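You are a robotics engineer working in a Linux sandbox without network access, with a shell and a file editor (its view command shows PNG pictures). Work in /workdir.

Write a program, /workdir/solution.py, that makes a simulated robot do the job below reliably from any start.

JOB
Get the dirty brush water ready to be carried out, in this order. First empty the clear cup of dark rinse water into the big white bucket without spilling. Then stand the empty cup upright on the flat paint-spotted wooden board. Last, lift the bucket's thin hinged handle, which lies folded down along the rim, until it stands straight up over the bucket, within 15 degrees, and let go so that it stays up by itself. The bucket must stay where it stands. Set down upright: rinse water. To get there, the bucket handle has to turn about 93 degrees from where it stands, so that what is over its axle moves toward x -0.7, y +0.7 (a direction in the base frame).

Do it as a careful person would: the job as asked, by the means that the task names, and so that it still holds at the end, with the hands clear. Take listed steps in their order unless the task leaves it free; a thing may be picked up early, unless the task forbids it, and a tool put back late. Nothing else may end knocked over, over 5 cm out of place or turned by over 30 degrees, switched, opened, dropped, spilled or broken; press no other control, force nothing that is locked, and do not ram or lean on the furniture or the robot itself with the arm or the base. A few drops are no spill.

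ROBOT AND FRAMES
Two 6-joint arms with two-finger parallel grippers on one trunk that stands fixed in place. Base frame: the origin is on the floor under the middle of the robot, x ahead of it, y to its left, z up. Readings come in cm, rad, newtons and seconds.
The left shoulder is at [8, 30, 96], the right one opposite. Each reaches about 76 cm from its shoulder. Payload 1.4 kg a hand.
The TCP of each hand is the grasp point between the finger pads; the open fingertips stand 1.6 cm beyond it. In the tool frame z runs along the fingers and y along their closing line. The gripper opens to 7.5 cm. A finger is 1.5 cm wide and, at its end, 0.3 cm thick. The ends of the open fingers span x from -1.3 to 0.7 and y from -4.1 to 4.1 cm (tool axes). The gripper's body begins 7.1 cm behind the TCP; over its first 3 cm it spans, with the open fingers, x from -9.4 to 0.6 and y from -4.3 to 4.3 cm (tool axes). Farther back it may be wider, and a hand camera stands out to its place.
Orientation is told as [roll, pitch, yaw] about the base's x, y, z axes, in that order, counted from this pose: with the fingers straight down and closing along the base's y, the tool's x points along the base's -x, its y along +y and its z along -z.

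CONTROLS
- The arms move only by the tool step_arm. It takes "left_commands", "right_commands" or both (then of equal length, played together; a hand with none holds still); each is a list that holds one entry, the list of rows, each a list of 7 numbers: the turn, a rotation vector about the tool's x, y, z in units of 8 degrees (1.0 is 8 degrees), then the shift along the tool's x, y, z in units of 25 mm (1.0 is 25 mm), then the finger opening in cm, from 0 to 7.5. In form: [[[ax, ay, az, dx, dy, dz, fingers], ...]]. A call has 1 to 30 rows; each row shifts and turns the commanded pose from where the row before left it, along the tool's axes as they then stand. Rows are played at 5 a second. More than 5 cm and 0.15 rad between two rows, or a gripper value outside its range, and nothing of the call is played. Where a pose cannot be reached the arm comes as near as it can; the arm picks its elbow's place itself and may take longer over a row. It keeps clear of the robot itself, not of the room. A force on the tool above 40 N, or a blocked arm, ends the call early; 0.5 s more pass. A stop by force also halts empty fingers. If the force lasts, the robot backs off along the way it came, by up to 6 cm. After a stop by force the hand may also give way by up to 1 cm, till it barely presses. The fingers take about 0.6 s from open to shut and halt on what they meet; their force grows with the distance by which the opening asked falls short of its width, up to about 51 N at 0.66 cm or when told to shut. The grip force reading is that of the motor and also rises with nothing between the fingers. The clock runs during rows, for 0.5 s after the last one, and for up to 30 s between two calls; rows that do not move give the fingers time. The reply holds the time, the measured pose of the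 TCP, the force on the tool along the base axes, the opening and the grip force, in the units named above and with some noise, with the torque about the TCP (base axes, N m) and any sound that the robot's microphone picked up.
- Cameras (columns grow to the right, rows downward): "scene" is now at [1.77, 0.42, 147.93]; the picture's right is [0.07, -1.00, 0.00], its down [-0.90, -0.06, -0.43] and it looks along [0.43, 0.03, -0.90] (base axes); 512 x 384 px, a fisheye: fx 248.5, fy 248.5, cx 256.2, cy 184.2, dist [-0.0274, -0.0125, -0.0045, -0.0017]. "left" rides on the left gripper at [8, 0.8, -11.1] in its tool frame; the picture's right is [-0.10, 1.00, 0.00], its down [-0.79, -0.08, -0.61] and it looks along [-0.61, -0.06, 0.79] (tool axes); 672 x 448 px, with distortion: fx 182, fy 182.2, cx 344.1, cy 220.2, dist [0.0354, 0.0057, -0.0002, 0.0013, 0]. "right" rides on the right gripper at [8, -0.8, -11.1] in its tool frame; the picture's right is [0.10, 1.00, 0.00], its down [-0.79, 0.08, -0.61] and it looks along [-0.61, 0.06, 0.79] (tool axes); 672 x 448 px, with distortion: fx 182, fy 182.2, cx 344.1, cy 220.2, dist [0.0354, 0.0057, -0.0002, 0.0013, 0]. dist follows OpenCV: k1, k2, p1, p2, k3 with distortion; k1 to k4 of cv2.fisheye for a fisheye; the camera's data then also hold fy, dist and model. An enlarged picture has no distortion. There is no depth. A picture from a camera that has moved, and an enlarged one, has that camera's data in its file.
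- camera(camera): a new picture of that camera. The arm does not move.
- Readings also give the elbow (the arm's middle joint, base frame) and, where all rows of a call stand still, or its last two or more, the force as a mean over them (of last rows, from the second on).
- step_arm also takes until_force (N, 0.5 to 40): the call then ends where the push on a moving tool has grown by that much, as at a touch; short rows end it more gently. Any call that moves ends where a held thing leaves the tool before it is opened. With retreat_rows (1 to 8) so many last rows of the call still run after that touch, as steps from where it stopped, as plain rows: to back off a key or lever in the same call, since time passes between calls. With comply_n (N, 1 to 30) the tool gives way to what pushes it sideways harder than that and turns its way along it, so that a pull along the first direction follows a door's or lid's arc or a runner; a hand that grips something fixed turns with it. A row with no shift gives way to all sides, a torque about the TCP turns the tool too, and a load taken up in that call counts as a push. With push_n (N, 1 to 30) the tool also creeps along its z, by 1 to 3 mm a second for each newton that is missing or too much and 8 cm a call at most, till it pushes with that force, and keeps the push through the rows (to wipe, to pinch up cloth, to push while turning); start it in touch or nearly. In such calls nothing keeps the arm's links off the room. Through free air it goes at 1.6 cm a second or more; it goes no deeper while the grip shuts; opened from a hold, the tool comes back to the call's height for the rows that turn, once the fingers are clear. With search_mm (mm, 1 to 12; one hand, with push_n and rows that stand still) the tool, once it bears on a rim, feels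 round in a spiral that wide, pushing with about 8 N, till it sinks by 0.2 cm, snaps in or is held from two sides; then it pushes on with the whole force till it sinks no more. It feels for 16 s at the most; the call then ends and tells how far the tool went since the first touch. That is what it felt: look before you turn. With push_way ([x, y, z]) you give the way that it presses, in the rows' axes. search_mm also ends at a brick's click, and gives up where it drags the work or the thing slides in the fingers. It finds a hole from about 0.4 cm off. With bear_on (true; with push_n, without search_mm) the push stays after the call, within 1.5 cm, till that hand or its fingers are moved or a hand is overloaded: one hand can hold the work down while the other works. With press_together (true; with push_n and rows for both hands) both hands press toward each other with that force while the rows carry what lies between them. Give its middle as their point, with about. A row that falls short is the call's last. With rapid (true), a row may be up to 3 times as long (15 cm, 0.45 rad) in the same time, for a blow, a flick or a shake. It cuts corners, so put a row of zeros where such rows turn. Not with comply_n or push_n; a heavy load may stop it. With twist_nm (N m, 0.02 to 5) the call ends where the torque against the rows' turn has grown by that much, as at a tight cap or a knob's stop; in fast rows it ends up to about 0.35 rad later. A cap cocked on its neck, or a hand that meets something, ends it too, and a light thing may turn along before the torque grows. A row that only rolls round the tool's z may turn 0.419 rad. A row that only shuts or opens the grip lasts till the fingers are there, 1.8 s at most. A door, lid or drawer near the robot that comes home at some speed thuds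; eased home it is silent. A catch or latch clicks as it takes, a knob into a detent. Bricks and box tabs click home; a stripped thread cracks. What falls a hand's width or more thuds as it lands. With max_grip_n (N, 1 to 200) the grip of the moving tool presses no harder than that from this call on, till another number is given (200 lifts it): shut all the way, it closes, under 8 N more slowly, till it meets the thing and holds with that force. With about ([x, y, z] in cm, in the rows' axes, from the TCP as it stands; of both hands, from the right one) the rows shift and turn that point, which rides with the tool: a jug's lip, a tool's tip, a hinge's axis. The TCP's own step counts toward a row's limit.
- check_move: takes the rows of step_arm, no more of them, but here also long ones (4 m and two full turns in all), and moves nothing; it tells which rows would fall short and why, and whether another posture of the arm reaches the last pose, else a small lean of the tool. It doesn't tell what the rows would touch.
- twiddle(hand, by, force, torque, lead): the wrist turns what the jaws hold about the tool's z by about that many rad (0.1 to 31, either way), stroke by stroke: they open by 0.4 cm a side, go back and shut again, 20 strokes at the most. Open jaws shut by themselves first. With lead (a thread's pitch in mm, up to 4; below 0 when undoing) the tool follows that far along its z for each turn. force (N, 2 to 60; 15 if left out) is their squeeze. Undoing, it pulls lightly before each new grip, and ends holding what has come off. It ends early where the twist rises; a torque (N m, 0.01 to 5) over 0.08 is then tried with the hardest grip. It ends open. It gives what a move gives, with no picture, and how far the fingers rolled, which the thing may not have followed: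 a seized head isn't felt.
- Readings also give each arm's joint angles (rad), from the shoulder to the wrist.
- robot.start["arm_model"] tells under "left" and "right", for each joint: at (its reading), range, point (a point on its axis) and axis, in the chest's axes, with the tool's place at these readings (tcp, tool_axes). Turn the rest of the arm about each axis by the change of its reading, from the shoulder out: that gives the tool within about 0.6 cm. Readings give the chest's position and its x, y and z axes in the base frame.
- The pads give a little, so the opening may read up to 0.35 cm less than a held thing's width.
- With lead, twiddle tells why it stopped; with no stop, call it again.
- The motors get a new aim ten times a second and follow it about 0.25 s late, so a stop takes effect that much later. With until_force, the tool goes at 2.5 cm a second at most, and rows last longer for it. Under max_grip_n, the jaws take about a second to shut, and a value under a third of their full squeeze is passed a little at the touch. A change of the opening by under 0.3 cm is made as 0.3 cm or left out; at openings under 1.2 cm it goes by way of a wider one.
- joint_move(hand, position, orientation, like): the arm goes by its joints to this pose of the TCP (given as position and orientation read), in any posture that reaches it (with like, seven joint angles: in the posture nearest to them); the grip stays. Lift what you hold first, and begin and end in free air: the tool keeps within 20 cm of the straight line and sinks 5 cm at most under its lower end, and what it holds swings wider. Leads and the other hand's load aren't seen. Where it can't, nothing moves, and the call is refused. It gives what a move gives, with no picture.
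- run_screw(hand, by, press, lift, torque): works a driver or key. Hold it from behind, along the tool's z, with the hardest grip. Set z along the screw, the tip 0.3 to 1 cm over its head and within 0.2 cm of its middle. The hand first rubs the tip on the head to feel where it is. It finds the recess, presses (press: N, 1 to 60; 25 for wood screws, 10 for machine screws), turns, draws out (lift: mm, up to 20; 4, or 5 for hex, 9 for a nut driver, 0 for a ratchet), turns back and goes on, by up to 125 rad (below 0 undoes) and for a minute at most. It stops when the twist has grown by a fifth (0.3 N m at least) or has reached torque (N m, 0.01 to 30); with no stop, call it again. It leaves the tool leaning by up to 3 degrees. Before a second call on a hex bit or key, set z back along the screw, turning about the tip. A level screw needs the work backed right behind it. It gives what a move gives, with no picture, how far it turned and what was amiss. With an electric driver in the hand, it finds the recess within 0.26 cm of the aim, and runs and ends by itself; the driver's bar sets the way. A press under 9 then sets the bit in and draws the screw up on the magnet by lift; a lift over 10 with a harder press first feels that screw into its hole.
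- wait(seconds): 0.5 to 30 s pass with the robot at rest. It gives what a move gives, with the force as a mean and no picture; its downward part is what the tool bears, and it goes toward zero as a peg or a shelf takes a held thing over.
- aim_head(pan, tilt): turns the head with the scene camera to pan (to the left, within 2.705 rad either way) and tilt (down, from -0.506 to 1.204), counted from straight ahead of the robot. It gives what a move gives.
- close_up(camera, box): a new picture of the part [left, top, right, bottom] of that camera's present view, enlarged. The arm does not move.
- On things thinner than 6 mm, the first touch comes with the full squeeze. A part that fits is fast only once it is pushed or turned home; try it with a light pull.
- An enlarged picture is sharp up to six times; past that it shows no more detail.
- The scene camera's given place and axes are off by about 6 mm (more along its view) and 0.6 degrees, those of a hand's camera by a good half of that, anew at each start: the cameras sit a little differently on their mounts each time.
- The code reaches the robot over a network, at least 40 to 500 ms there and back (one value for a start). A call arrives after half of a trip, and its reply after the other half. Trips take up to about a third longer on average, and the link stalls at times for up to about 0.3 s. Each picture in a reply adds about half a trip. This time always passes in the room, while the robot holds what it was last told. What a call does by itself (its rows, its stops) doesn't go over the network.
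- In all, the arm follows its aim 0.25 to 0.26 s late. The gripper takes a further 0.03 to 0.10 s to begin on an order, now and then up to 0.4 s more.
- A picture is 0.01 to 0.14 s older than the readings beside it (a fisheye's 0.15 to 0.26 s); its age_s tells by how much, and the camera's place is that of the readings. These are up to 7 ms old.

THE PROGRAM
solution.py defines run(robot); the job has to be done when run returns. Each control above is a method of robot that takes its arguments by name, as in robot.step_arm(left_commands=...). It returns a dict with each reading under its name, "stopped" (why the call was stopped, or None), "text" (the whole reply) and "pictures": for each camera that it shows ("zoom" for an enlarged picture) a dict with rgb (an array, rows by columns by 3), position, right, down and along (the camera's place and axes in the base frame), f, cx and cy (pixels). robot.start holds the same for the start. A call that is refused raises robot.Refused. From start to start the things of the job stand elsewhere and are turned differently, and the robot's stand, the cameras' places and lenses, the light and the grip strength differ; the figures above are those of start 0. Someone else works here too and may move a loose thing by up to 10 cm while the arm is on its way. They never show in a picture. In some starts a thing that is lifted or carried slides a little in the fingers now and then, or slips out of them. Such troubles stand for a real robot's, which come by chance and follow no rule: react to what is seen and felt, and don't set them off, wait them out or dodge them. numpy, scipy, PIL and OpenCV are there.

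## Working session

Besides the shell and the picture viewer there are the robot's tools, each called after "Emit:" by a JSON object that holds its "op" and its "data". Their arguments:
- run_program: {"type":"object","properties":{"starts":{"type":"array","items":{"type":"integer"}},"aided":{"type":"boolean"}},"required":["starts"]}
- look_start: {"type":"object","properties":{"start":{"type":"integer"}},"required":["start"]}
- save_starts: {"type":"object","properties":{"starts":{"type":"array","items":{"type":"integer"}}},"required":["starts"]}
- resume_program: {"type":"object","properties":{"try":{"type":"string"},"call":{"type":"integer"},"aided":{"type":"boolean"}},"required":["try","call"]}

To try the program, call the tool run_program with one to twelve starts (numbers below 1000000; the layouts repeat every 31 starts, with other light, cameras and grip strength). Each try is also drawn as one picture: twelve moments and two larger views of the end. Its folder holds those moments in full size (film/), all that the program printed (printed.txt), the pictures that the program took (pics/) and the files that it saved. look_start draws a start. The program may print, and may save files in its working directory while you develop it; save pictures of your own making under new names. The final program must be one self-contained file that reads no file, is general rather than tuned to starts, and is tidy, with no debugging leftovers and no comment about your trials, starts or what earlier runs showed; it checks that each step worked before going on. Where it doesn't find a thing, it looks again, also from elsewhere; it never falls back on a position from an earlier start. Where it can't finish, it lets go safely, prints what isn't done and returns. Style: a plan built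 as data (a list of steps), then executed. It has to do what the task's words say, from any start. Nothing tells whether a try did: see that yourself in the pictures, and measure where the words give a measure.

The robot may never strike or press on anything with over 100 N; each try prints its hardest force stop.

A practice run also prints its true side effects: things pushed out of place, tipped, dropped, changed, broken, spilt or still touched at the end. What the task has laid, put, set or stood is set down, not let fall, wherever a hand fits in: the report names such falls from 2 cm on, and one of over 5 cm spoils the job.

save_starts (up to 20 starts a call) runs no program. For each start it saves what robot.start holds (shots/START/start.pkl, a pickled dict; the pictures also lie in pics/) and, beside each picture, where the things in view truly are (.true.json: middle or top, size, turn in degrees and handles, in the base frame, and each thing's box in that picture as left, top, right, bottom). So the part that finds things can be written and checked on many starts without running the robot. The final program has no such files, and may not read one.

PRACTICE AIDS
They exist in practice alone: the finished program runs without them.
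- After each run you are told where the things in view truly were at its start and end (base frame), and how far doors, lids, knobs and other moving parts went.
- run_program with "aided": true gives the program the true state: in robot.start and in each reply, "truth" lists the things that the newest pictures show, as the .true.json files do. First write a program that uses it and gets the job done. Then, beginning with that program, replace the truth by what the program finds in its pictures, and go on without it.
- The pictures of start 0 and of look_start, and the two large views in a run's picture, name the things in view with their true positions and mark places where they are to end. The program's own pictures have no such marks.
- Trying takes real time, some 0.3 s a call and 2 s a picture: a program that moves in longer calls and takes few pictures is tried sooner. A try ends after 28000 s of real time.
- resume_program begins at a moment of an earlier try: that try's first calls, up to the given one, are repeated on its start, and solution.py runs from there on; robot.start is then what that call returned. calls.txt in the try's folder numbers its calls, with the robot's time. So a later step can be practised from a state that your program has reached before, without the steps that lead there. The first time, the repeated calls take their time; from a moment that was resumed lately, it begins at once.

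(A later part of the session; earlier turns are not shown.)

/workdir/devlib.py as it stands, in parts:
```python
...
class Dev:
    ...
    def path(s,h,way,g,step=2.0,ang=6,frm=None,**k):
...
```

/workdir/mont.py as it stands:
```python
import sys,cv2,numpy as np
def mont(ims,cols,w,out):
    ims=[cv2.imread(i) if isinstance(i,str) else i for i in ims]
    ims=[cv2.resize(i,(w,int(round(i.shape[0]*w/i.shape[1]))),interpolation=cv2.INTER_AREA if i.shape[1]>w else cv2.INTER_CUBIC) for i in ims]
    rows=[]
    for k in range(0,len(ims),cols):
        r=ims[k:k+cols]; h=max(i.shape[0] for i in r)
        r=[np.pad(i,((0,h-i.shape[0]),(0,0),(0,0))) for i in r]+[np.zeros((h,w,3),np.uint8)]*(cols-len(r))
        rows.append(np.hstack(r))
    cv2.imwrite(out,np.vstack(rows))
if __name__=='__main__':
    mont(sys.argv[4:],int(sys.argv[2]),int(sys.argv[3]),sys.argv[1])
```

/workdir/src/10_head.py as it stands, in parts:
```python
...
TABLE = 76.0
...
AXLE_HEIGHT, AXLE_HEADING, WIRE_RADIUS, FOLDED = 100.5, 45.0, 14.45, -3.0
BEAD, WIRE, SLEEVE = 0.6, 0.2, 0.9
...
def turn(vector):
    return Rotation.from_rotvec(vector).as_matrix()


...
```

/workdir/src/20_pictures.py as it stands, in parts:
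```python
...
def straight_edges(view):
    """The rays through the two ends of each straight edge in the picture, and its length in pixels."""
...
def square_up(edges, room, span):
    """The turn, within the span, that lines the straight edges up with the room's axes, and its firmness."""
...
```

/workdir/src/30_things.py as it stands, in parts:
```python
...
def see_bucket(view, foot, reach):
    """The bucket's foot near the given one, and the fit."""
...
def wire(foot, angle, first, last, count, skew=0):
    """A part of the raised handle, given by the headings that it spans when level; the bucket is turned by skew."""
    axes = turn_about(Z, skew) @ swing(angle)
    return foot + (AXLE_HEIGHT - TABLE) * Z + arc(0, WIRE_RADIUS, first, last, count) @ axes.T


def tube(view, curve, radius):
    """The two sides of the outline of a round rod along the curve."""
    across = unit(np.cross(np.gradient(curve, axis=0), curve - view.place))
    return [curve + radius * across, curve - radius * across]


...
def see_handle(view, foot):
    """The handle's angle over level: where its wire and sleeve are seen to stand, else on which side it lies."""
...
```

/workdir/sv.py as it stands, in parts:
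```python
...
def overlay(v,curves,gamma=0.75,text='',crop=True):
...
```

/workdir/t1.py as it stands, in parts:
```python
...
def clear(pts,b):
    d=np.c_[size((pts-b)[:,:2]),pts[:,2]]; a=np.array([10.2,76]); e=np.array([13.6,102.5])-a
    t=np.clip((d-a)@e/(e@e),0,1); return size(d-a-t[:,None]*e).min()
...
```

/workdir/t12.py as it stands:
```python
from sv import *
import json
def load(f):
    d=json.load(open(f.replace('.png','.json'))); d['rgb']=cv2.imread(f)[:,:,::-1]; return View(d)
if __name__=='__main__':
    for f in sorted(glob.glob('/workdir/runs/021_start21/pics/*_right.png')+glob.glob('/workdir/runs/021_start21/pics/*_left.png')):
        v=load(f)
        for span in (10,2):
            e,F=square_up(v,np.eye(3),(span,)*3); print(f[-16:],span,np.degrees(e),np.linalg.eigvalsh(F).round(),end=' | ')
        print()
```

View /workdir/v/a.png

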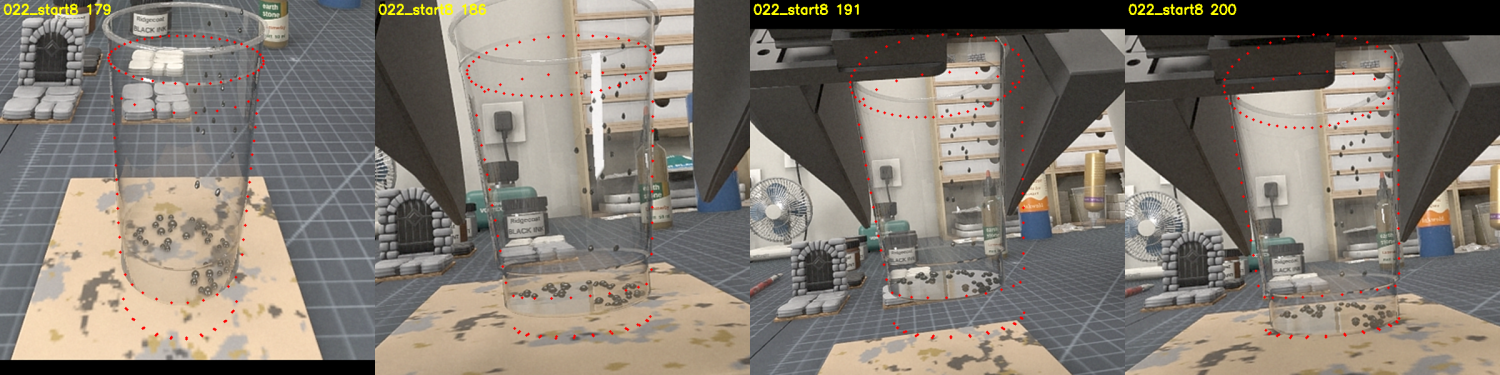

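```bash
cd /workdir && ls runs | tail -15 && ls runs/024_start103 runs/024_start103/pics && cat runs/024_start103/printed.txt && cat hv.py
```

```text
022_start8
023_start21
023_start28
023_start29
023_start8
024_start100
024_start101
024_start102
024_start103
024_start104
024_start105
024_start106
024_start107
024_start108
024_start110
runs/024_start103:
calls.txt
film
film.png
pics
printed.txt
solution.py

runs/024_start103/pics:
000_left.json
000_left.png
000_right.json
000_right.png
000_scene.json
000_scene.png
006_scene.json
006_scene.png
007_zoom.json
007_zoom.png
008_zoom.json
008_zoom.png
009_zoom.json
009_zoom.png
010_zoom.json
010_zoom.png
011_zoom.json
011_zoom.png
012_zoom.json
012_zoom.png
013_zoom.json
013_zoom.png
014_zoom.json
014_zoom.png
015_zoom.json
015_zoom.png
016_zoom.json
016_zoom.png
019_right.json
019_right.png
020_right.json
020_right.png
021_zoom.json
021_zoom.png
022_zoom.json
022_zoom.png
023_zoom.json
023_zoom.png
024_zoom.json
024_zoom.png
025_zoom.json
025_zoom.png
027_zoom.json
027_zoom.png
028_zoom.json
028_zoom.png
032_zoom.json
032_zoom.png
033_zoom.json
033_zoom.png
038_zoom.json
038_zoom.png
039_zoom.json
039_zoom.png
042_zoom.json
042_zoom.png
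043_zoom.json
043_zoom.png
050_zoom.json
050_zoom.png
072_zoom.json
072_zoom.png
073_zoom.json
073_zoom.png
074_zoom.json
074_zoom.png
075_zoom.json
075_zoom.png
076_zoom.json
076_zoom.png
077_zoom.json
077_zoom.png
080_left.json
080_left.png
081_left.json
081_left.png
082_zoom.json
082_zoom.png
083_zoom.json
083_zoom.png
084_zoom.json
084_zoom.png
085_zoom.json
085_zoom.png
086_zoom.json
086_zoom.png
090_zoom.json
090_zoom.png
091_zoom.json
091_zoom.png
093_zoom.json
093_zoom.png
094_zoom.json
094_zoom.png
105_zoom.json
105_zoom.png
123_zoom.json
123_zoom.png
124_zoom.json
124_zoom.png
125_zoom.json
125_zoom.png
126_zoom.json
126_zoom.png
127_zoom.json
127_zoom.png
128_zoom.json
128_zoom.png
129_zoom.json
129_zoom.png
130_zoom.json
130_zoom.png
131_zoom.json
131_zoom.png
132_zoom.json
132_zoom.png
136_zoom.json
136_zoom.png
138_zoom.json
138_zoom.png
140_zoom.json
140_zoom.png
151_zoom.json
151_zoom.png
154_zoom.json
154_zoom.png
156_zoom.json
156_zoom.png
162_zoom.json
162_zoom.png
163_zoom.json
163_zoom.png
165_zoom.json
165_zoom.png
168_zoom.json
168_zoom.png
172_zoom.json
172_zoom.png
175_zoom.json
175_zoom.png
187_zoom.json
187_zoom.png
191_zoom.json
191_zoom.png
194_zoom.json
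194_zoom.png
197_zoom.json
197_zoom.png
201_zoom.json
201_zoom.png
204_zoom.json
204_zoom.png
210_zoom.json
210_zoom.png
211_zoom.json
211_zoom.png
212_zoom.json
212_zoom.png
215_zoom.json
215_zoom.png
217_zoom.json
217_zoom.png
228_zoom.json
228_zoom.png
232_zoom.json
232_zoom.png
237_zoom.json
237_zoom.png
238_zoom.json
238_zoom.png
240_zoom.json
240_zoom.png
243_zoom.json
243_zoom.png
247_zoom.json
247_zoom.png
258_zoom.json
258_zoom.png
262_zoom.json
262_zoom.png
raise the bucket's handle: the handle isn't between the fingers
raise the bucket's handle: the handle isn't between the fingers
raise the bucket's handle: the handle isn't between the fingers
raise the bucket's handle: the handle isn't between the fingers
Not done: raise the bucket's handle
"""handle pictures of an unaided run: (file, view, bucket foot)"""
from t12 import *
import sv,os
sv.dbg=lambda *a: F.append(round(float(a[1]),2))
F=[]
def handle_views(d):
    fs=sorted(glob.glob(d+'/pics/*.png')); sc=[f for f in fs if f.endswith('_scene.png')][1]
    C=turn(square_up(straight_edges(load(sc)),np.eye(3),(2,2,44))[0])
    H=[]
    for f in fs:
        j=json.load(open(f.replace('.png','.json')))
        if 'zoom' in f and j['position'][2]>140:
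            v=load(f); v.axes=C@v.axes; H.append((f,v))
    foot=see_bucket(H[0][1],np.array([57,0,TABLE]),22)[0]; foot=see_bucket(H[1][1],foot,3)[0]; out=[]
    for i,(f,v) in enumerate(H):
        aim=lambda z:size(unit(foot+z*Z-v.place)-v.axes[:,2])
        if aim(29)<0.06: out.append((f,v,foot))
        elif aim(14)<0.05 and v.focal[0]>1.5*H[0][1].focal[0]: foot=see_bucket(v,foot,3)[0]
    return out
def hcurves(v,foot,ang):
    m=AXLE_HEADING-90
    return tube(v,wire(foot,ang,m-16,m+16,12),SLEEVE)+[wire(foot,ang,m+22*s,m+75*s,16) for s in (1,-1)]
if __name__=='__main__':
    ims=[]
    for f,v,foot in handle_views('/workdir/runs/'+sys.argv[1]):
        F.clear(); a=see_handle(v,foot); print(os.path.basename(f),foot,a,F)
        ims.append(overlay(v,hcurves(v,foot,a if 50<a<130 else 90),text=os.path.basename(f)[:3]))
    mont([ims[int(i)] for i in sys.argv[2].split(',')],3,500,'/workdir/v/a.png')
```

```bash
cd /workdir && cat src/50_job.py
```

```text
# ---------------------------------------------------------------- the job

GRIP_BACK, GRIP_HEIGHT = -0.7, 5.0  # the grasp point behind and above the cup's foot
GRIP_FORCE = 9.0  # newtons, gentle on the thin cup
CREEP = 0.7  # the soft arm gives forward by this much when it sets a thing down
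CUP_FIT = 0.27  # the least fit at which the head has seen the cup
ASTRIDE = 12.4  # the finger corners' distance from the axle's middle with the wire well between them
UPRIGHT = 11.0  # degrees by which the handle may lean
REST_HEIGHT, POUR_HEIGHT, CARRY_HEIGHT = 102.0, 111.5, 114.5
WAY_TO_CUP = [(13.0, 19.0), (9.0, 12.0), (5.5, 5.8), (GRIP_BACK, GRIP_HEIGHT)]
WAY_WITH_CUP = [(6.0, 15.0), (GRIP_BACK, 9.0), (GRIP_BACK, GRIP_HEIGHT)]
HAND_CORNERS = np.vstack([lattice([0], (-4.1, 4.1), [1.6]), lattice((-9.4, 0.6), (-5.8, 5.8), (-7, -10)),
                          lattice((-13, 11), (-3.6, 3.6), (-13, -17, -21, -25))])


def beside_cup(foot, heading, back=GRIP_BACK, up=GRIP_HEIGHT):
    """The hand's pose so far behind and above a cup's foot; by default, the pose that grips the cup."""
    return foot + up * Z - back * toward(heading), hand_axes(heading, LEAN)


def at_handle(foot, angle, radius, up=0.0):
    """The pose with the fingers astride the handle's wire, their corners so far from the axle's middle."""
    axes = hand_axes(AXLE_HEADING - 15, 90, 90)
    place = radius * toward(AXLE_HEADING - 135) + up * Z - axes @ FINGER_CORNER
    return foot + (AXLE_HEIGHT - TABLE) * Z + swing(angle) @ place, swing(angle) @ axes


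def despite_slip(action, *arguments, **options):
    """Acts with the wire loose between the fingers, and goes on where it comes away from them."""
    try:
        action(*arguments, **options)
    except Slipped:
        action(*arguments, **options)


class Job:
    """The robot, what it knows of the things, and the actions that the plan is made of."""

    def __init__(self, robot):
        self.link = Link(robot)
        self.head = Head(self.link)
        self.arms = {side: Arm(self.link, side) for side in ("right", "left")}
        self.bucket = self.board = self.relay = self.cup = self.hand_error = None
        self.finger_radius = BUCKET_RIM + 0.25

    def attempt(self, name, side, actions):
        """Does the actions with that hand and tells whether all went well. After a trouble an empty hand withdraws."""
        arm = self.arms[side]
        try:
            for action in actions:
                dbg('==', action.__name__, side)
                action(self, arm)
            return True
        except (Failed, self.link.robot.Refused) as trouble:
            print(f"{name}: {trouble}")
            dbg('FAILED', trouble)
        if actions != [Job.withdraw] and not self.holds_cup(arm):
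            self.attempt("withdraw", side, [Job.withdraw])
        return False

    # ---- looking with the head

    def search(self, what, find, least_fit):
        """What find sees; if it isn't sure, the head turns and looks again."""
        for aim in (None, (0.3, 0.95), (-0.3, 0.95), (0.0, 0.85)):
            if aim:
                self.head.aim(*aim)
            found, fit = find()
            if fit > least_fit:
                return found
        raise Failed(f"{what} is not to be seen")

    def find_bucket(self):
        def find():
            middle = np.array([57, 0, TABLE])
            foot = see_bucket(self.head.look(middle + 12 * Z, 42), middle, 22)[0]
            return see_bucket(self.head.look(foot + 14 * Z, 22), foot, 3)
        return self.search("the bucket", find, 0.3)

    def table_view(self):
        return self.head.look(self.bucket + [-5, 10, 0], 40)

    def find_board(self):
        return self.search("the board", lambda: see_board(self.table_view(), self.bucket), 0.3)

    def find_cup(self):
        def find():
            found = []
            for side in (-32, 0, 32):
                middle = self.bucket + [-1, side, 0]
                foot = see_cup(self.head.look(middle + 7 * Z, 27), middle, (19, 19, 0))[0]
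                foot[2] = BOARD_TOP if size(foot - self.board) < 6 else TABLE
                found.append(see_cup(self.head.look(foot + 5 * Z, 12), foot, (2, 2, 0)))
            return max(found, key=lambda item: item[1])
        return self.search("the cup", find, CUP_FIT)

    def watch_cup(self):
        seen, fit = see_cup(self.head.look(self.cup + 5 * Z, 16), self.cup, (11, 11, 0))
        if fit > CUP_FIT and size(seen - self.cup) > 0.8:
            raise Failed("the cup has moved")

    # ---- moving about

    def gap(self, place, axes):
        """How far a hand in this pose keeps from the bucket, with its spout and ears."""
        corners = place + HAND_CORNERS @ axes.T
        bulge = np.interp(corners[:, 2], [TABLE, BUCKET_TOP - 7, BUCKET_TOP - 1], [BUCKET_FOOT, 12.7, 15.5])
        return np.min(size((corners - self.bucket)[:, :2]) - bulge)

    def heading_for(self, arm, foot, way):
        """The best heading for the arm's way to a cup's place, and how awkward it is (infinite: none will do)."""
        choices = []
        for bend in range(-64, 65, 8):
            heading = heading_of(foot - arm.points[0]) + bend
            poses = [beside_cup(foot, heading, *stage) for stage in way]
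            gap = min(self.gap(*pose) for pose in poses)
            if gap > 0.3:
                choices.append((abs(bend) / 40 + max(0, 3 - gap), heading, poses))
        for cost, heading, poses in sorted(choices, key=lambda choice: choice[0]):
            if all(arm.reaches(*pose) for pose in poses):
                return heading, cost
        return None, np.inf

    def go_round(self, arm, goal, goal_axes):
        """Takes the hand to the pose; over a long way it swings with the arm drawn in, clear of the table's things."""
        place = arm.pose()[0]
        first, last, height = arm.bearing(place), arm.bearing(goal), max(place[2], REST_HEIGHT)
        bearings = np.linspace(first, last, 2 + int(abs(last - first) / 20))
        arm.move([*(arm.drawn_in(bearing, height) for bearing in bearings), (goal, goal_axes)], 18)

    def rest(self, arm):
        return arm.drawn_in(35 * arm.outward, REST_HEIGHT)

    def clear_view(self, arm):
        """Lifts the hand from where it starts and takes it aside."""
        place, axes = arm.pose()
        arm.move([(at_height(place - 2 * X, max(place[2], TABLE + 21)), axes), self.rest(arm)], 20)

    def withdraw(self, arm):
        """Opens the hand, draws it back as far as the trunk allows, lifts it and takes it aside."""
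        if size(arm.pose()[0] - self.rest(arm)[0]) < 5:
            return
        if arm.opening < 4:
            arm.grip(7.5)
        with suppress(OutOfReach):
            arm.shift(3 * Z - 8 * toward(heading_of(arm.pose()[1] @ Z)), 5)
        with suppress(OutOfReach):
            arm.shift(max(0, TABLE + 17 - arm.pose()[0][2]) * Z, 9)
        self.go_round(arm, *self.rest(arm))

    def survey(self, _):
        self.head.level()
        self.bucket = self.find_bucket()
        self.board = self.find_board()
        self.relay = self.choose_relay()

    def choose_relay(self):
        """A place on bare mat that both hands reach, as near to the board as may be."""
        places, room = see_free_mat(self.table_view(), self.bucket)
        offset = places - self.bucket
        good = (room > 4) & (np.abs(size(offset) - 21.5) < 2.5) & (offset[:, 0] < -8)
        costs = np.maximum(0, 5.2 - room[good]) * 1.5 + size(places[good] - self.board) / 10
        best, least = None, np.inf
        for cost, place in sorted(zip(costs, places[good]), key=lambda pair: pair[0]):
            for side, way in (("right", WAY_WITH_CUP), ("left", WAY_TO_CUP)):
                if cost < least:
                    cost += self.heading_for(self.arms[side], place, way)[1]
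            if cost < least:
                best, least = place, cost
        if best is None:
            raise Failed("there is no free place that both hands reach")
        dbg('relay', best - self.bucket, least)
        return best

    # ---- the cup

    def holds_cup(self, arm):
        return arm.opening == 0 and 2 * CUP_FOOT < arm.read("opening") < 7.4

    def sight_cup(self, arm, foot, reach, heading, fingers=None):
        """The cup's foot as the hand's camera sees it, once the head has seen that the cup hasn't moved."""
        view = arm.look(foot + 6 * Z, 9 if fingers else 11, fingers)
        self.watch_cup()
        seen, fit = see_cup(view, foot, reach, turn_about(Z, heading))
        if fit < 0.16:
            raise Failed(f"the {arm.side} hand's camera doesn't show the cup")
        return seen

    def take_cup(self, arm):
        """Grips the cup from the side, making sure on the way that it is still there, and lifts it a little."""
        if self.holds_cup(arm):
            return
        self.cup = cup = self.find_cup()
        heading = self.heading_for(arm, cup, WAY_TO_CUP)[0]
        if heading is None:
            raise Failed(f"the {arm.side} hand can't get at the cup")
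        across = toward(heading + 90)
        self.go_round(arm, *beside_cup(cup, heading, *WAY_TO_CUP[0]))
        arm.level(self.head.room)
        arm.look(arm.pose()[0], 7, fingers=(1.3, 1.3, 1.3))
        arm.agree(self.sight_cup(arm, cup, (3, 3, 2.5), heading) + CUP_HEIGHT * Z, cup + CUP_HEIGHT * Z)
        foot = self.sight_cup(arm, cup, (2, 2, 1.5), heading)
        for stage in WAY_TO_CUP[1:-1]:
            arm.settle(*beside_cup(foot, heading, *stage), across)
            aside = (self.sight_cup(arm, foot, (0.5, 1.5, 0.5), heading, fingers=(0.3, 0.3, 0)) - foot) @ across
            if abs(aside) > 1:
                raise Failed("the hand isn't in line with the cup")
            foot = foot + aside * across
        self.hand_error = at_height(foot - cup, 0) @ turn_about(Z, heading)
        arm.settle(*beside_cup(foot, heading), across)
        arm.grip(0, max_grip_n=GRIP_FORCE)
        if self.holds_cup(arm):
            arm.shift(3.5 * Z - toward(heading), 4)
        if not self.holds_cup(arm):
            raise Failed("the cup isn't in the hand")

    def over_bucket(self, arm, angle):
        """The hand's pose with the cup's lip over the bucket, tipped sideways by this angle and a little forward."""
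        heading, distance = arm.bearing(self.bucket), size((self.bucket - arm.points[0])[:2])
        ahead, way = toward(heading), toward(heading - 90)
        short = np.interp(angle, (15, 55), (8, np.clip(distance - 58, 1, 6)))
        lip = self.bucket - short * ahead + np.interp(angle, (0, 45), (CUP_RIM, -1)) * way
        tip = turn_about(ahead, angle)
        place = lip - tip @ ((CUP_HEIGHT - GRIP_HEIGHT) * Z + CUP_RIM * way)
        height = np.interp(angle, (0, 55, 80, 110), (CARRY_HEIGHT, POUR_HEIGHT, POUR_HEIGHT, POUR_HEIGHT + 2))
        return at_height(place, height), tip @ hand_axes(heading - 25, LEAN)

    def carry_to_bucket(self, arm):
        """Raises the cup beside the bucket and carries it over the rim."""
        place, axes = arm.pose()
        if place[2] < CARRY_HEIGHT - 4:
            self.bucket = self.find_bucket()
            beside, over = self.bucket + 27 * toward(-117), self.over_bucket(arm, 0)
            arm.move([(at_height(beside, place[2] + 1), axes), (at_height(beside, CARRY_HEIGHT), over[1]), over], 12)
        held(arm)

    def pour(self, arm):
        """Makes sure of the bucket's place, tips the cup over it, lets it drip and looks whether it is empty."""
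        self.bucket = self.find_bucket()
        arm.move([self.over_bucket(arm, angle) for angle in range(0, 111, 10)], 8, 18)
        self.link("wait", seconds=2)
        arm.move([self.over_bucket(arm, angle) for angle in range(96, -1, -24)], 12, 40)
        held(arm)
        grip = arm.pose()[0]
        if see_water(arm.look(grip - Z, 9), grip) > 0.25:
            raise Failed("water is left in the cup")

    def hover(self, arm, foot):
        """Brings the held cup to a little above this place."""
        heading = self.heading_for(arm, foot, WAY_WITH_CUP)[0]
        if heading is None:
            raise Failed(f"the {arm.side} hand can't get to the cup's place")
        place, foot = arm.pose()[0], foot + turn_about(Z, heading) @ self.hand_error
        if place[2] > TABLE + 12 or size(np.linspace(place, foot, 20)[:, :2] - self.bucket[:2]).min() < 17:
            self.go_round(arm, *beside_cup(foot, heading, *WAY_WITH_CUP[0]))
        arm.settle(*beside_cup(foot, heading, *WAY_WITH_CUP[1]), Z, 0.4, 10)
        held(arm)

    def lower_cup(self, arm):
        """Lowers the cup in small steps till, twice running, the hand sinks no further; then eases off."""
        heights = [arm.pose()[0][2]]
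        while len(heights) < 4 or heights[-3] - heights[-1] > 0.3:
            if heights[-1] < TABLE + GRIP_HEIGHT - 2.5:
                raise Failed("the cup met nothing to stand on")
            arm.shift(-0.65 * Z, 3.5)
            heights.append(arm.pose()[0][2])
        arm.shift(0.7 * Z, 3.5)
        held(arm)

    def put_back(self, arm):
        if self.holds_cup(arm):
            self.hover(arm, self.cup)
            self.lower_cup(arm)

    def carry_to_relay(self, arm):
        self.hover(arm, self.relay)

    def carry_to_board(self, arm):
        """Holds the cup over the board. If the board isn't seen under it, the arm makes way for a new look."""
        creep = CREEP * toward(arm.bearing(self.board))
        self.hover(arm, self.board - creep)
        seen, fit = see_board(self.table_view(), self.bucket)
        if fit < 0.25 or size(seen - self.board) > 1.5:
            self.go_round(arm, *self.rest(arm))
            self.board = self.find_board()
            self.hover(arm, self.board - creep)

    def check_cup(self, _):
        self.board = self.find_board()
        if size(self.find_cup() - self.board) > 3:
            raise Failed("the cup isn't well on the board")

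    # ---- the handle

    def handle_angle(self):
        return see_handle(self.head.look(self.bucket + 29 * Z, 20), self.bucket)

    def lift_off_rim(self, arm, side):
        """Slips the lower finger's corner under the wire and closes the hand, which lifts the wire past the rim."""
        def pose(angle, radius, up=2.1):
            return at_handle(foot, 90 - side * (90 - angle), radius, side * up)

        def look(trim, reach_out, reach_up):
            view = arm.look(foot + 24 * Z + 14 * out, 8, fingers=(trim, trim, 0))
            return see_rim(view, foot, side, reach_out, reach_up)

        foot, out = self.bucket, toward(AXLE_HEADING - 135 * side)
        place, axes = pose(0, BUCKET_RIM + 2)
        arm.opening = 7.5
        self.go_round(arm, place - 9 * axes[:, 2] - 3 * Z, axes)
        arm.move([(place, axes)])
        foot, fit = look(0.4, 2.0, 1.2)
        for _ in range(4):
            if fit < 0.17:
                raise Failed("the rim isn't where it was")
            arm.settle(*pose(0, self.finger_radius), out, within=0.08)
            foot, fit = look(0.3, 0.6, 0.6)
            miss = (arm.pose()[0] - pose(0, self.finger_radius)[0]) @ out
            dbg('radius', self.finger_radius + miss, fit)
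            if abs(miss) < 0.1:
                break
        despite_slip(arm.grip, 1.0, max_grip_n=GRIP_FORCE)
        f2 = see_rim(arm.look(foot + 24 * Z + 14 * out, 8), foot, side, 0.3, 0.3)[0]; dbg('shut', self.finger_radius + (arm.pose()[0] - pose(0, self.finger_radius)[0] + foot - f2) @ out, arm.read('opening'), T('bucket handle'), T('bucket'))
        if arm.read("opening") > 1.5:
            self.finger_radius += 0.15
            raise Failed("the finger caught under the rim")
        for stage in ((10, self.finger_radius), (18, 13.6, 1.4), (35, ASTRIDE, 0)):
            despite_slip(arm.move, [pose(*stage)], 3, 20)
        return foot

    def raise_handle(self, arm):
        """Leads the handle upright and lets go once it is seen to stand there."""
        self.bucket = self.find_bucket()
        angle = self.handle_angle()
        side = 1 if angle < 90 else -1
        if abs(angle - 90) < UPRIGHT:
            return
        foot, aim = self.lift_off_rim(arm, side), 90 - 6 * side
        for angle in np.linspace(90 - 55 * side, aim, 5)[1:]:
            despite_slip(arm.move, [at_handle(foot, angle, ASTRIDE)], 5, 20)
        for _ in range(8):
            miss = 90 - self.handle_angle()
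            if abs(miss) > 35:
                self.finger_radius -= 0.12
                raise Failed("the handle isn't between the fingers")
            if arm.opening > 1 and abs(miss) < 5:
                return
            if arm.opening > 1 or abs(miss) < 2:
                despite_slip(arm.grip, 1.0 if arm.opening > 1 else 4.0)
                self.link("wait", seconds=1)
            else:
                aim += 0.8 * miss
                despite_slip(arm.settle, *at_handle(foot, aim, ASTRIDE), toward(AXLE_HEADING + 90), 0.15, 3)
        raise Failed("the handle doesn't stay up")

    def check_handle(self, _):
        angle = self.handle_angle()
        if abs(angle - 90) >= UPRIGHT:
            raise Failed(f"the handle stands at {angle:.0f} degrees")


PLAN = [
    ("move the right hand out of the view", "right", [Job.clear_view]),
    ("move the left hand out of the view", "left", [Job.clear_view]),
    ("find the bucket and the board", "right", [Job.survey]),
    ("empty the cup into the bucket", "right", [Job.take_cup, Job.carry_to_bucket, Job.pour]),
    ("pass the cup to the left hand", "right", [Job.take_cup, Job.carry_to_relay, Job.lower_cup, Job.withdraw]),
    ("stand the cup on the board", "left",
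     [Job.take_cup, Job.carry_to_board, Job.lower_cup, Job.withdraw, Job.check_cup]),
    ("raise the bucket's handle", "right", [Job.raise_handle, Job.withdraw, Job.check_handle]),
]
ATTEMPTS = 4


def run(robot):
    job = Job(robot)
    for number, (name, side, actions) in enumerate(PLAN):
        if not any(job.attempt(name, side, actions) for _ in range(ATTEMPTS)):
            job.attempt("let go", side, [Job.put_back, Job.withdraw])
            print("Not done:", "; ".join(step[0] for step in PLAN[number:]))
            return
```

```bash
cd /workdir && cat src/30_things.py && sed -n 120,270p runs/024_start103/calls.txt | cut -c1-110
```

```text
# ---------------------------------------------------------------- the things in a picture

def finger_outline(opening):
    """The fingers' edges in tool axes, as the hand's camera sees them."""
    edges = [([0.65, 0.07, 1.55], [0.65, 0.19, 1.55], 4), ([0.4, 0.01, 1.6], [-0.6, 0.05, 1.6], 7),
             ([-1.3, 0.04, 1.0], [-3.85, 0.19, -2.0], 13), ([0.7, 0.27, 1.2], [0.7, 0.78, -1.5], 15)]
    return [(np.linspace(*edge) + opening / 2 * Y) * [1, side, 1] for edge in edges for side in (1, -1)]


def flank(view, foot, low, high, side, count):
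    """One side of the outline of a cone between two (radius, height) pairs; side 1 is the viewer's right."""
    radius, height = np.linspace(low, high, count + 1).T
    eye = view.place - foot
    taper = (high[0] - low[0]) / (high[1] - low[1])
    spread = np.degrees(np.arccos(np.clip((radius + taper * (eye[2] - height)) / size(eye[:2]), -1, 1)))
    return foot + height[:, None] * Z + radius[:, None] * toward(heading_of(eye) + side * spread)


def near_arc(view, middle, radius, half, count):
    facing = heading_of(view.place - middle)
    return arc(middle, radius, facing - half, facing + half, count)


def see_bucket(view, foot, reach):
    """The bucket's foot near the given one, and the fit."""
    field, height = edge_field(view), BUCKET_TOP - TABLE
    for r in (reach, 2.0):
        curves = [arc(foot + (height - 0.4) * Z, BUCKET_RIM), near_arc(view, foot + 0.3 * Z, BUCKET_FOOT, 65, 16)]
        curves += [flank(view, foot, (BUCKET_FOOT, 1), (BUCKET_NECK, height - 1), side, 8) for side in (1, -1)]
        shift, fit = match([Outline(view, field, curves)], (r, r, 0))
        foot = foot + shift
    return foot, fit


def swing(angle):
    """The turn that raises the handle from level by this angle."""
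    return turn_about(toward(AXLE_HEADING), -angle)


def wire(foot, angle, first, last, count, skew=0):
    """A part of the raised handle, given by the headings that it spans when level; the bucket is turned by skew."""
    axes = turn_about(Z, skew) @ swing(angle)
    return foot + (AXLE_HEIGHT - TABLE) * Z + arc(0, WIRE_RADIUS, first, last, count) @ axes.T


def tube(view, curve, radius):
    """The two sides of the outline of a round rod along the curve."""
    across = unit(np.cross(np.gradient(curve, axis=0), curve - view.place))
    return [curve + radius * across, curve - radius * across]


def see_rim(view, foot, side, out, up):
    """The bucket's foot, up to so far out and up from the given one, as seen from beside its rim; and the fit.

    The handle lies folded on the viewer's right (side 1) or left (side -1).
    """
    field = edge_field(view)
    for reach in ((out, 0, up), (0.3, 0, 0.3)):
        eye = view.place - foot
        edge = heading_of(eye) + side * np.degrees(np.arccos(min(1, BUCKET_RIM / size(eye[:2]))))
        on_wire = AXLE_HEADING + side * (edge - AXLE_HEADING)
        handle = wire(foot, 90 - side * (90 - FOLDED), on_wire - 36, on_wire - 2, 20)
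        middle = foot + (BUCKET_TOP - TABLE - BEAD) * Z
        bead = arc(middle, BUCKET_RIM - BEAD, edge - 36 * side, edge - 6 * side, 14)
        round_end = arc(0, 1, -50, 50, 10) @ np.array([toward(edge), Z, Z])
        curves = [*tube(view, handle, WIRE), *tube(view, bead, BEAD), handle[-1] + WIRE * round_end,
                  middle + (BUCKET_RIM - BEAD) * toward(edge) + BEAD * round_end,
                  flank(view, foot, (12.16, 15.2), (12.84, 20.7), side, 30)]
        shift, fit = match([Outline(view, field, curves)], reach, turn_about(Z, edge))
        foot = foot + shift
    return foot, fit


def see_handle(view, foot):
    """The handle's angle over level: where its wire and sleeve are seen to stand, else on which side it lies."""
    edges, thin = edge_field(view), line_field(view, 1.2) + line_field(view, 1.2, -1)
    middle, shifts = AXLE_HEADING - 90, lattice(*[(-0.15, 0, 0.15)] * 3)

    def fit(angle, skew):
        sleeve = wire(foot, angle, middle - 16, middle + 16, 12, skew)
        ends = [wire(foot, angle, middle + 22 * side, middle + 75 * side, 16, skew) for side in (1, -1)]
        outlines = [Outline(view, edges, tube(view, sleeve, SLEEVE)), Outline(view, thin, ends)]
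        return sum(o.support(shifts) for o in outlines).max() / sum(len(o.points) for o in outlines)

    def fits(angles):
        return [max(fit(angle, skew) for skew in range(-6, 7, 3)) for angle in angles]

    angles, far_side = np.arange(60, 121), 180 - FOLDED
    standing = np.convolve(fits(angles), np.ones(3) / 3, "same")
    dbg('handle fit', standing.max())
    if standing.max() > 0.27:
        return angles[standing.argmax()]
    dbg('sleeve', max(fits(far_side + np.arange(-5, 2))))
    return far_side if max(fits(far_side + np.arange(-5, 2))) > 0.42 else FOLDED


def see_cup(view, foot, reach, axes=np.eye(3)):
    """The upright cup's foot near the given one, found by its light rings and its sides, and the fit."""
    edges = edge_field(view)
    lines = line_field(view, np.clip(0.09 * view.focal[0] / size(foot - view.place), 1.0, 2.0))
    for r in (reach, np.minimum(reach, 0.3)):
        rings = [arc(foot + (CUP_HEIGHT - 0.1) * Z, CUP_RIM), near_arc(view, foot + 8.7 * Z, 3.62, 60, 8),
                 near_arc(view, foot + 0.05 * Z, CUP_FOOT, 80, 12)]
        sides = [flank(view, foot, (2.79, 1.4), (3.58, 8.5), side, 12) for side in (1, -1)]
        sides += [near_arc(view, foot + z * Z, radius, 70, 10) for radius, z in ((CUP_FOOT, 0), (2.74, 1.3))]
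        shift, fit = match([Outline(view, lines, rings), Outline(view, edges, sides)], r, axes)
        foot = foot + shift
    return foot, fit


def see_water(view, grip):
    """The share of the held cup's lower half that is dark."""
    across = sight_axes(view, grip)[:, 0]
    points = grip + lattice(np.linspace(-1.5, 1.5, 12), np.linspace(-5, -1, 16)) @ [across, Z]
    grey = view.rgb.mean(-1).astype(np.float32)
    return np.mean(sample(grey, view.pixels(points)) < 0.45 * np.median(grey))


120 133.6 s close_up
121 138.8 s step_arm
122 140.5 s step_arm
123 142.0 s step_arm
124 143.6 s step_arm
125 145.0 s step_arm
126 146.5 s step_arm
127 147.9 s step_arm
128 149.5 s step_arm
129 149.7 s close_up
130 151.2 s step_arm
131 152.2 s step_arm
132 152.4 s close_up
133 153.7 s step_arm
134 153.8 s close_up
135 155.5 s step_arm
136 158.0 s step_arm
137 158.8 s step_arm
138 163.5 s step_arm
139 163.7 s close_up
140 164.0 s close_up
141 164.3 s close_up
142 169.8 s step_arm
143 171.2 s step_arm
144 171.4 s close_up
145 172.6 s step_arm
146 173.5 s step_arm
147 173.6 s close_up
148 174.7 s step_arm
149 175.5 s step_arm
150 175.7 s close_up
151 180.9 s step_arm
152 182.5 s step_arm
153 184.1 s step_arm
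154 185.3 s step_arm
155 187.1 s step_arm
156 188.4 s step_arm
157 189.8 s step_arm
158 191.3 s step_arm
159 192.6 s step_arm
160 192.8 s close_up
161 194.3 s step_arm
162 195.3 s step_arm
163 196.2 s step_arm
164 196.4 s close_up
165 198.3 s step_arm
166 199.3 s step_arm
167 199.5 s close_up
168 201.0 s step_arm
169 202.2 s step_arm
170 202.3 s close_up
171 203.6 s step_arm
172 204.5 s step_arm
173 204.7 s close_up
174 206.2 s step_arm
175 207.1 s step_arm
176 207.2 s close_up
177 209.0 s step_arm
178 211.4 s step_arm
179 212.3 s step_arm
180 217.0 s step_arm
181 217.1 s close_up
182 217.4 s close_up
183 217.7 s close_up
184 223.3 s step_arm
185 224.7 s step_arm
186 224.9 s close_up
187 226.1 s step_arm
188 226.3 s close_up
189 231.7 s step_arm
190 233.3 s step_arm
191 235.4 s step_arm
192 236.5 s step_arm
193 238.2 s step_arm
194 239.6 s step_arm
195 241.1 s step_arm
196 242.6 s step_arm
197 243.8 s step_arm
198 244.0 s close_up
199 245.5 s step_arm
200 246.6 s step_arm
201 246.7 s close_up
202 248.4 s step_arm
203 250.9 s step_arm
204 251.8 s step_arm
205 256.4 s step_arm
206 256.6 s close_up
207 256.9 s close_up
208 257.2 s close_up
209 262.7 s step_arm
210 264.2 s step_arm
211 264.4 s close_up
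212 265.6 s step_arm
213 266.4 s step_arm
214 267.3 s step_arm
215 267.4 s close_up
216 272.7 s step_arm
217 274.1 s step_arm
218 276.1 s step_arm
219 277.0 s step_arm
220 278.7 s step_arm
221 280.1 s step_arm
222 281.7 s step_arm
223 283.2 s step_arm
224 284.7 s step_arm
225 284.8 s close_up
226 286.3 s step_arm
227 287.4 s step_arm
228 287.5 s close_up
229 289.2 s step_arm
230 291.7 s step_arm
231 292.6 s step_arm
232 297.3 s step_arm
```

```bash
cd /workdir && cat src/20_pictures.py; cat t12.py | head -40; for f in runs/024_start103/pics/{128,129,130,131,132,136,138,140,151,154,156,162,163,165,168,172,175,187,191}_zoom.json; do python3 -c "
import json,sys
j=json.load(open('$f')); print('$f'[-13:], [round(x,1) for x in j['position']], [round(x,3) for x in j['along']], round(j['f']))"; done
```

```text
# ---------------------------------------------------------------- pictures

class View:
    """A picture with its camera: maps between pixels and places."""

    def __init__(self, picture):
        self.rgb = np.ascontiguousarray(picture["rgb"], np.uint8)
        self.place = np.array(picture["position"], float)
        self.axes = np.column_stack([picture["right"], picture["down"], picture["along"]]).astype(float)
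        self.focal = np.array([picture["f"], picture.get("fy", picture["f"])], float)
        self.centre = np.array([picture["cx"], picture["cy"]], float)
        self.fisheye = picture.get("model") == "fisheye"
        self.dist = np.array(picture["dist"], float) if "dist" in picture else None

    def pixels(self, points):
        local = (np.asarray(points, float) - self.place) @ self.axes
        k = self.dist
        if self.fisheye:
            r = size(local[..., :2])[..., None] + 1e-9
            t = np.arctan2(r, local[..., 2:])
            flat = local[..., :2] / r * t * np.polyval([*k[::-1], 1], t * t)
        else:
            flat = local[..., :2] / np.maximum(local[..., 2:], 1e-3)
            if k is not None:
                r2 = np.sum(flat ** 2, -1, keepdims=True)
                skew = np.array([k[3], k[2]])
                flat = flat * (np.polyval([k[4], k[1], k[0], 1], r2) + 2 * (flat @ skew)[..., None]) + r2 * skew
        return flat * self.focal + self.centre

    def rays(self, pixels):
        flat = (np.asarray(pixels, float).reshape(-1, 2) - self.centre) / self.focal
        if self.fisheye:
            flat = cv2.fisheye.undistortPoints(flat[:, None], np.eye(3), self.dist)[:, 0]
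        elif self.dist is not None:
            flat = cv2.undistortPointsIter(flat[:, None], np.eye(3), self.dist, None, None,
                                           (cv2.TERM_CRITERIA_COUNT, 30, 0))[:, 0]
        return unit(np.column_stack([flat, np.ones(len(flat))]) @ self.axes.T)

    def box(self, point, radius):
        """The part of the picture that holds a ball of this radius."""
        ring = toward(np.arange(0, 360, 30)) @ sight_axes(self, point, self.axes[:, 1]).T
        seen, limit = self.pixels(point + radius * ring), np.array(self.rgb.shape[1::-1])
        low = np.clip(seen.min(0), 0, limit - 40)
        return [int(v) for v in (*low, *np.clip(seen.max(0), low + 40, limit))]


def sample(image, pixels):
    """The image's values at these pixels; zero outside of it."""
    flat = np.clip(pixels.reshape(-1, pixels.shape[-2], 2), -9, 9999).astype(np.float32)
    return cv2.remap(image, flat, None, cv2.INTER_LINEAR).reshape(pixels.shape[:-1] + image.shape[2:])


def smoothed(view, blur):
    return cv2.GaussianBlur(np.log(view.rgb.astype(np.float32) + 25), (0, 0), blur)


def edge_field(view):
    """Each pixel's edge direction as a doubled angle, scaled from 0 to 1 by the edge's strength."""
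    image = smoothed(view, 1.0)
    doubled = (((cv2.Scharr(image, -1, 1, 0) + 1j * cv2.Scharr(image, -1, 0, 1)) / 32) ** 2).mean(-1)
    strength = np.sqrt(np.abs(doubled)) + 1e-6
    doubled /= strength * (strength + 0.04)
    return np.dstack([doubled.real, doubled.imag]).astype(np.float32)


def line_field(view, blur, sign=1):
    """Like edge_field, for thin light lines (dark ones with sign -1)."""
    image = smoothed(view, blur).mean(-1) * -sign * blur ** 2 / 4
    xx, xy, yy = (cv2.Sobel(image, -1, 2 - n, n) for n in range(3))
    doubled = xx - yy + 2j * xy
    strength = np.clip(np.minimum(np.abs(doubled), xx + yy), 0, None)
    doubled *= strength / (strength + 0.04) / (np.abs(doubled) + 1e-6)
    return np.dstack([doubled.real, doubled.imag]).astype(np.float32)


class Outline:
    """Curves that should lie along a field's edges or lines, held as short pieces."""

    def __init__(self, view, field, curves):
        self.view, self.field = view, field
        self.points = np.vstack([(c[1:] + c[:-1]) / 2 for c in curves])
        way = np.vstack([np.diff(view.pixels(c), axis=0) for c in curves])
        across = np.degrees(np.arctan2(way[:, 0], -way[:, 1]))
        self.normal, self.doubled = toward(across)[:, :2], toward(2 * across)[:, :2]

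    def support(self, shifts=np.zeros((1, 3)), blur=None):
        """For each shift, how many pieces' worth of the curves the field bears out."""
        field = cv2.GaussianBlur(self.field, (0, 0), blur) if blur else self.field
        parts = np.array_split(shifts[:, None], 1 + len(shifts) // 4000)
        values = (sample(field, self.view.pixels(self.points + part)) for part in parts)
        return np.concatenate([np.sum(value * self.doubled, (1, 2)) for value in values])

    def pixels_per_cm(self, axes):
        moved = self.view.pixels(self.points + 0.1 * axes.T[:, None]) - self.view.pixels(self.points)
        return 10 * np.percentile(np.abs(np.sum(moved * self.normal, -1)), 80, axis=1)


def match(outlines, reach, axes=np.eye(3)):
    """Shifts the outlines, by up to reach along the axes, onto the picture. Gives the shift and its fit."""
    reach = np.array(reach, float)
    counts = np.ceil(reach * np.max([o.pixels_per_cm(axes) for o in outlines], 0) / 3).astype(int)
    shifts = lattice(*[np.linspace(-r, r, 2 * n + 1) for r, n in zip(reach, counts)])
    shifts = shifts[np.argsort(sum(o.support(shifts @ axes.T, 1.2) for o in outlines))[-60:]]
    step = reach / np.maximum(counts, 1)
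    for keep in (20, 8, 3, 1):
        step = step / 2
        shifts = np.unique((shifts[:, None] + lattice(*[(-1, 0, 1)] * 3) * step).reshape(-1, 3).round(5), axis=0)
        support = sum(o.support(shifts @ axes.T) for o in outlines)
        shifts = shifts[np.argsort(support)[-keep:]]
    return axes @ shifts[0], support.max() / sum(len(o.points) for o in outlines)


def sight_axes(view, point, up=Z):
    """Axes across, up and along the line of sight to the point."""
    along = unit(point - view.place)
    across = unit(np.cross(up, along))
    return np.column_stack([across, np.cross(along, across), along])


def straight_edges(view):
    """The rays through the two ends of each straight edge in the picture, and its length in pixels."""
    grey = (255 * (cv2.cvtColor(view.rgb, cv2.COLOR_RGB2GRAY) / 255) ** 0.6).astype(np.uint8)
    ends = cv2.createLineSegmentDetector().detect(grey)[0]
    if ends is None:
        raise Failed("a camera shows nothing")
    ends = ends.reshape(-1, 2, 2)
    length = size(ends[:, 0] - ends[:, 1])
    return [part[length > 12] for part in (view.rays(ends[:, 0]), view.rays(ends[:, 1]), length)]


def square_up(edges, room, span):
    """The turn, within the span, that lines the straight edges up with the room's axes, and its firmness."""
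    a, b, length = edges
    normal, middle, weight = unit(np.cross(a, b)), unit(a + b), np.minimum(length, 80)

    def slants(turns):
        ways = np.swapaxes(turn(turns), -1, -2) @ room
        return (normal @ ways) / np.sqrt(np.maximum(1 - (middle @ ways) ** 2, 0.02))

    def support(turns, width):
        return np.exp(-(np.abs(slants(turns)).min(-1) / width) ** 2) @ weight

    def refine(best):
        for width in (0.025, 0.02, 0.015, 0.012, 0.012, 0.012):
            slant = slants(best + np.vstack([np.zeros(3), 1e-4 * np.eye(3)]))
            slant = slant[:, np.arange(len(weight)), np.abs(slant[0]).argmin(-1)]
            slope = (slant[1:] - slant[0]) / 1e-4
            pull = slope * weight * np.exp(-(slant[0] / (width + 0.2 / length)) ** 2)
            best = best - np.linalg.solve(pull @ slope.T + np.eye(3), pull @ slant[0])
        return best, pull @ slope.T

    tries = np.radians(lattice(*[np.arange(-s, s + 0.1, 2.0) for s in span]))
    tries = tries[np.argsort(support(tries, 0.035))[-8:]]
    return max(map(refine, tries), key=lambda result: support(result[0], 0.012))

from sv import *
import json
def load(f):
    d=json.load(open(f.replace('.png','.json'))); d['rgb']=cv2.imread(f)[:,:,::-1]; return View(d)
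if __name__=='__main__':
    for f in sorted(glob.glob('/workdir/runs/021_start21/pics/*_right.png')+glob.glob('/workdir/runs/021_start21/pics/*_left.png')):
        v=load(f)
        for span in (10,2):
            e,F=square_up(v,np.eye(3),(span,)*3); print(f[-16:],span,np.degrees(e),np.linalg.eigvalsh(F).round(),end=' | ')
        print()
128_zoom.json [3.6, 0.0, 149.9] [0.66, 0.001, -0.751] 728
129_zoom.json [3.6, 0.0, 149.9] [0.66, 0.001, -0.751] 1753
130_zoom.json [3.6, 0.0, 149.9] [0.66, 0.001, -0.751] 449
131_zoom.json [3.6, 0.0, 149.9] [0.66, 0.001, -0.751] 922
132_zoom.json [3.6, 0.0, 149.9] [0.66, 0.001, -0.751] 851
136_zoom.json [45.1, -18.4, 103.3] [0.989, -0.143, 0.043] 378
138_zoom.json [45.4, -17.1, 102.5] [0.99, -0.143, 0.025] 398
140_zoom.json [45.4, -16.8, 102.5] [0.989, -0.143, 0.025] 398
151_zoom.json [3.6, 0.0, 149.9] [0.66, 0.001, -0.751] 851
154_zoom.json [3.6, 0.0, 149.9] [0.66, 0.001, -0.751] 851
156_zoom.json [3.6, 0.0, 149.9] [0.66, 0.001, -0.751] 851
162_zoom.json [3.6, 0.0, 149.9] [0.66, 0.001, -0.751] 449
163_zoom.json [3.6, 0.0, 149.9] [0.66, 0.001, -0.751] 922
165_zoom.json [3.6, 0.0, 149.9] [0.66, 0.001, -0.751] 851
168_zoom.json [45.2, -18.4, 103.1] [0.989, -0.144, 0.043] 378
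172_zoom.json [45.5, -16.8, 102.6] [0.99, -0.142, 0.026] 398
175_zoom.json [45.5, -16.8, 102.7] [0.989, -0.141, 0.038] 396
187_zoom.json [3.6, 0.0, 149.9] [0.66, 0.001, -0.751] 851
191_zoom.json [3.6, 0.0, 149.9] [0.66, 0.001, -0.751] 851
```

```bash
cd /workdir && cat > hv.py <<'EOF'
"""handle pictures of an unaided run: (file, view, bucket foot)"""
from t12 import *
import sv,os
F=[]
sv.dbg=lambda *a: F.append(round(float(a[1]),2))
def handle_views(d):
    fs=sorted(glob.glob(d+'/pics/*.png')); sc=[f for f in fs if f.endswith('_scene.png')][1]
    C=turn(square_up(straight_edges(load(sc)),np.eye(3),(2,2,44))[0])
    H=[]
    for f in fs:
        j=json.load(open(f.replace('.png','.json')))
        if 'zoom' in f and j['position'][2]>140:
            v=load(f); v.axes=C@v.axes; H.append((f,v))
    f0=H[0][1].focal[0]; out=[]; foot=None
    last=max(i for i,(f,v) in enumerate(H) if 1400<v.focal[0])
    for i,(f,v) in enumerate(H):
        if i<=last: continue
        if abs(v.focal[0]-f0)<1:
            foot=see_bucket(v,np.array([57,0,TABLE]),22)[0]; foot=see_bucket(H[i+1][1],foot,3)[0]
        elif abs(H[i-1][1].focal[0]-f0)>1 and foot is not None: out.append((f,v,foot))
    return out
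def hcurves(v,foot,ang):
    m=AXLE_HEADING-90
    return tube(v,wire(foot,ang,m-16,m+16,12),SLEEVE)+[wire(foot,ang,m+22*s,m+75*s,16) for s in (1,-1)]
if __name__=='__main__':
    ims=[]
    for f,v,foot in handle_views('/workdir/runs/'+sys.argv[1]):
        F.clear(); a=see_handle(v,foot); print(os.path.basename(f),foot,a,F)
        ims.append(overlay(v,hcurves(v,foot,a if 50<a<130 else 90),text=os.path.basename(f)[:3]))
    mont([ims[int(i)] for i in sys.argv[2].split(',')],3,560,'/workdir/v/a.png')
EOF
python3 hv.py 024_start103 1,2,3,5,6,9
```

```text
132_zoom.png [59.97 -2.37 76.  ] -3.0 [0.19, 0.2]
151_zoom.png [59.97 -2.37 76.  ] 100 [0.28]
154_zoom.png [59.97 -2.37 76.  ] 98 [0.28]
156_zoom.png [59.97 -2.37 76.  ] -3.0 [0.26, 0.2]
165_zoom.png [59.97 -2.37 76.  ] -3.0 [0.2, 0.19]
187_zoom.png [59.97 -2.37 76.  ] 100 [0.29]
191_zoom.png [59.97 -2.37 76.  ] 66 [0.28]
194_zoom.png [59.97 -2.37 76.  ] 99 [0.35]
197_zoom.png [59.97 -2.37 76.  ] 97 [0.35]
201_zoom.png [59.97 -2.37 76.  ] 100 [0.3]
204_zoom.png [59.97 -2.37 76.  ] -3.0 [0.25, 0.19]
212_zoom.png [60.03 -2.31 76.  ] -3.0 [0.2, 0.2]
228_zoom.png [60.03 -2.31 76.  ] 101 [0.29]
232_zoom.png [60.03 -2.31 76.  ] -3.0 [0.27, 0.21]
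240_zoom.png [60.05 -2.34 76.  ] -3.0 [0.2, 0.21]
258_zoom.png [60.05 -2.34 76.  ] 100 [0.28]
262_zoom.png [60.05 -2.34 76.  ] -3.0 [0.26, 0.2]
```

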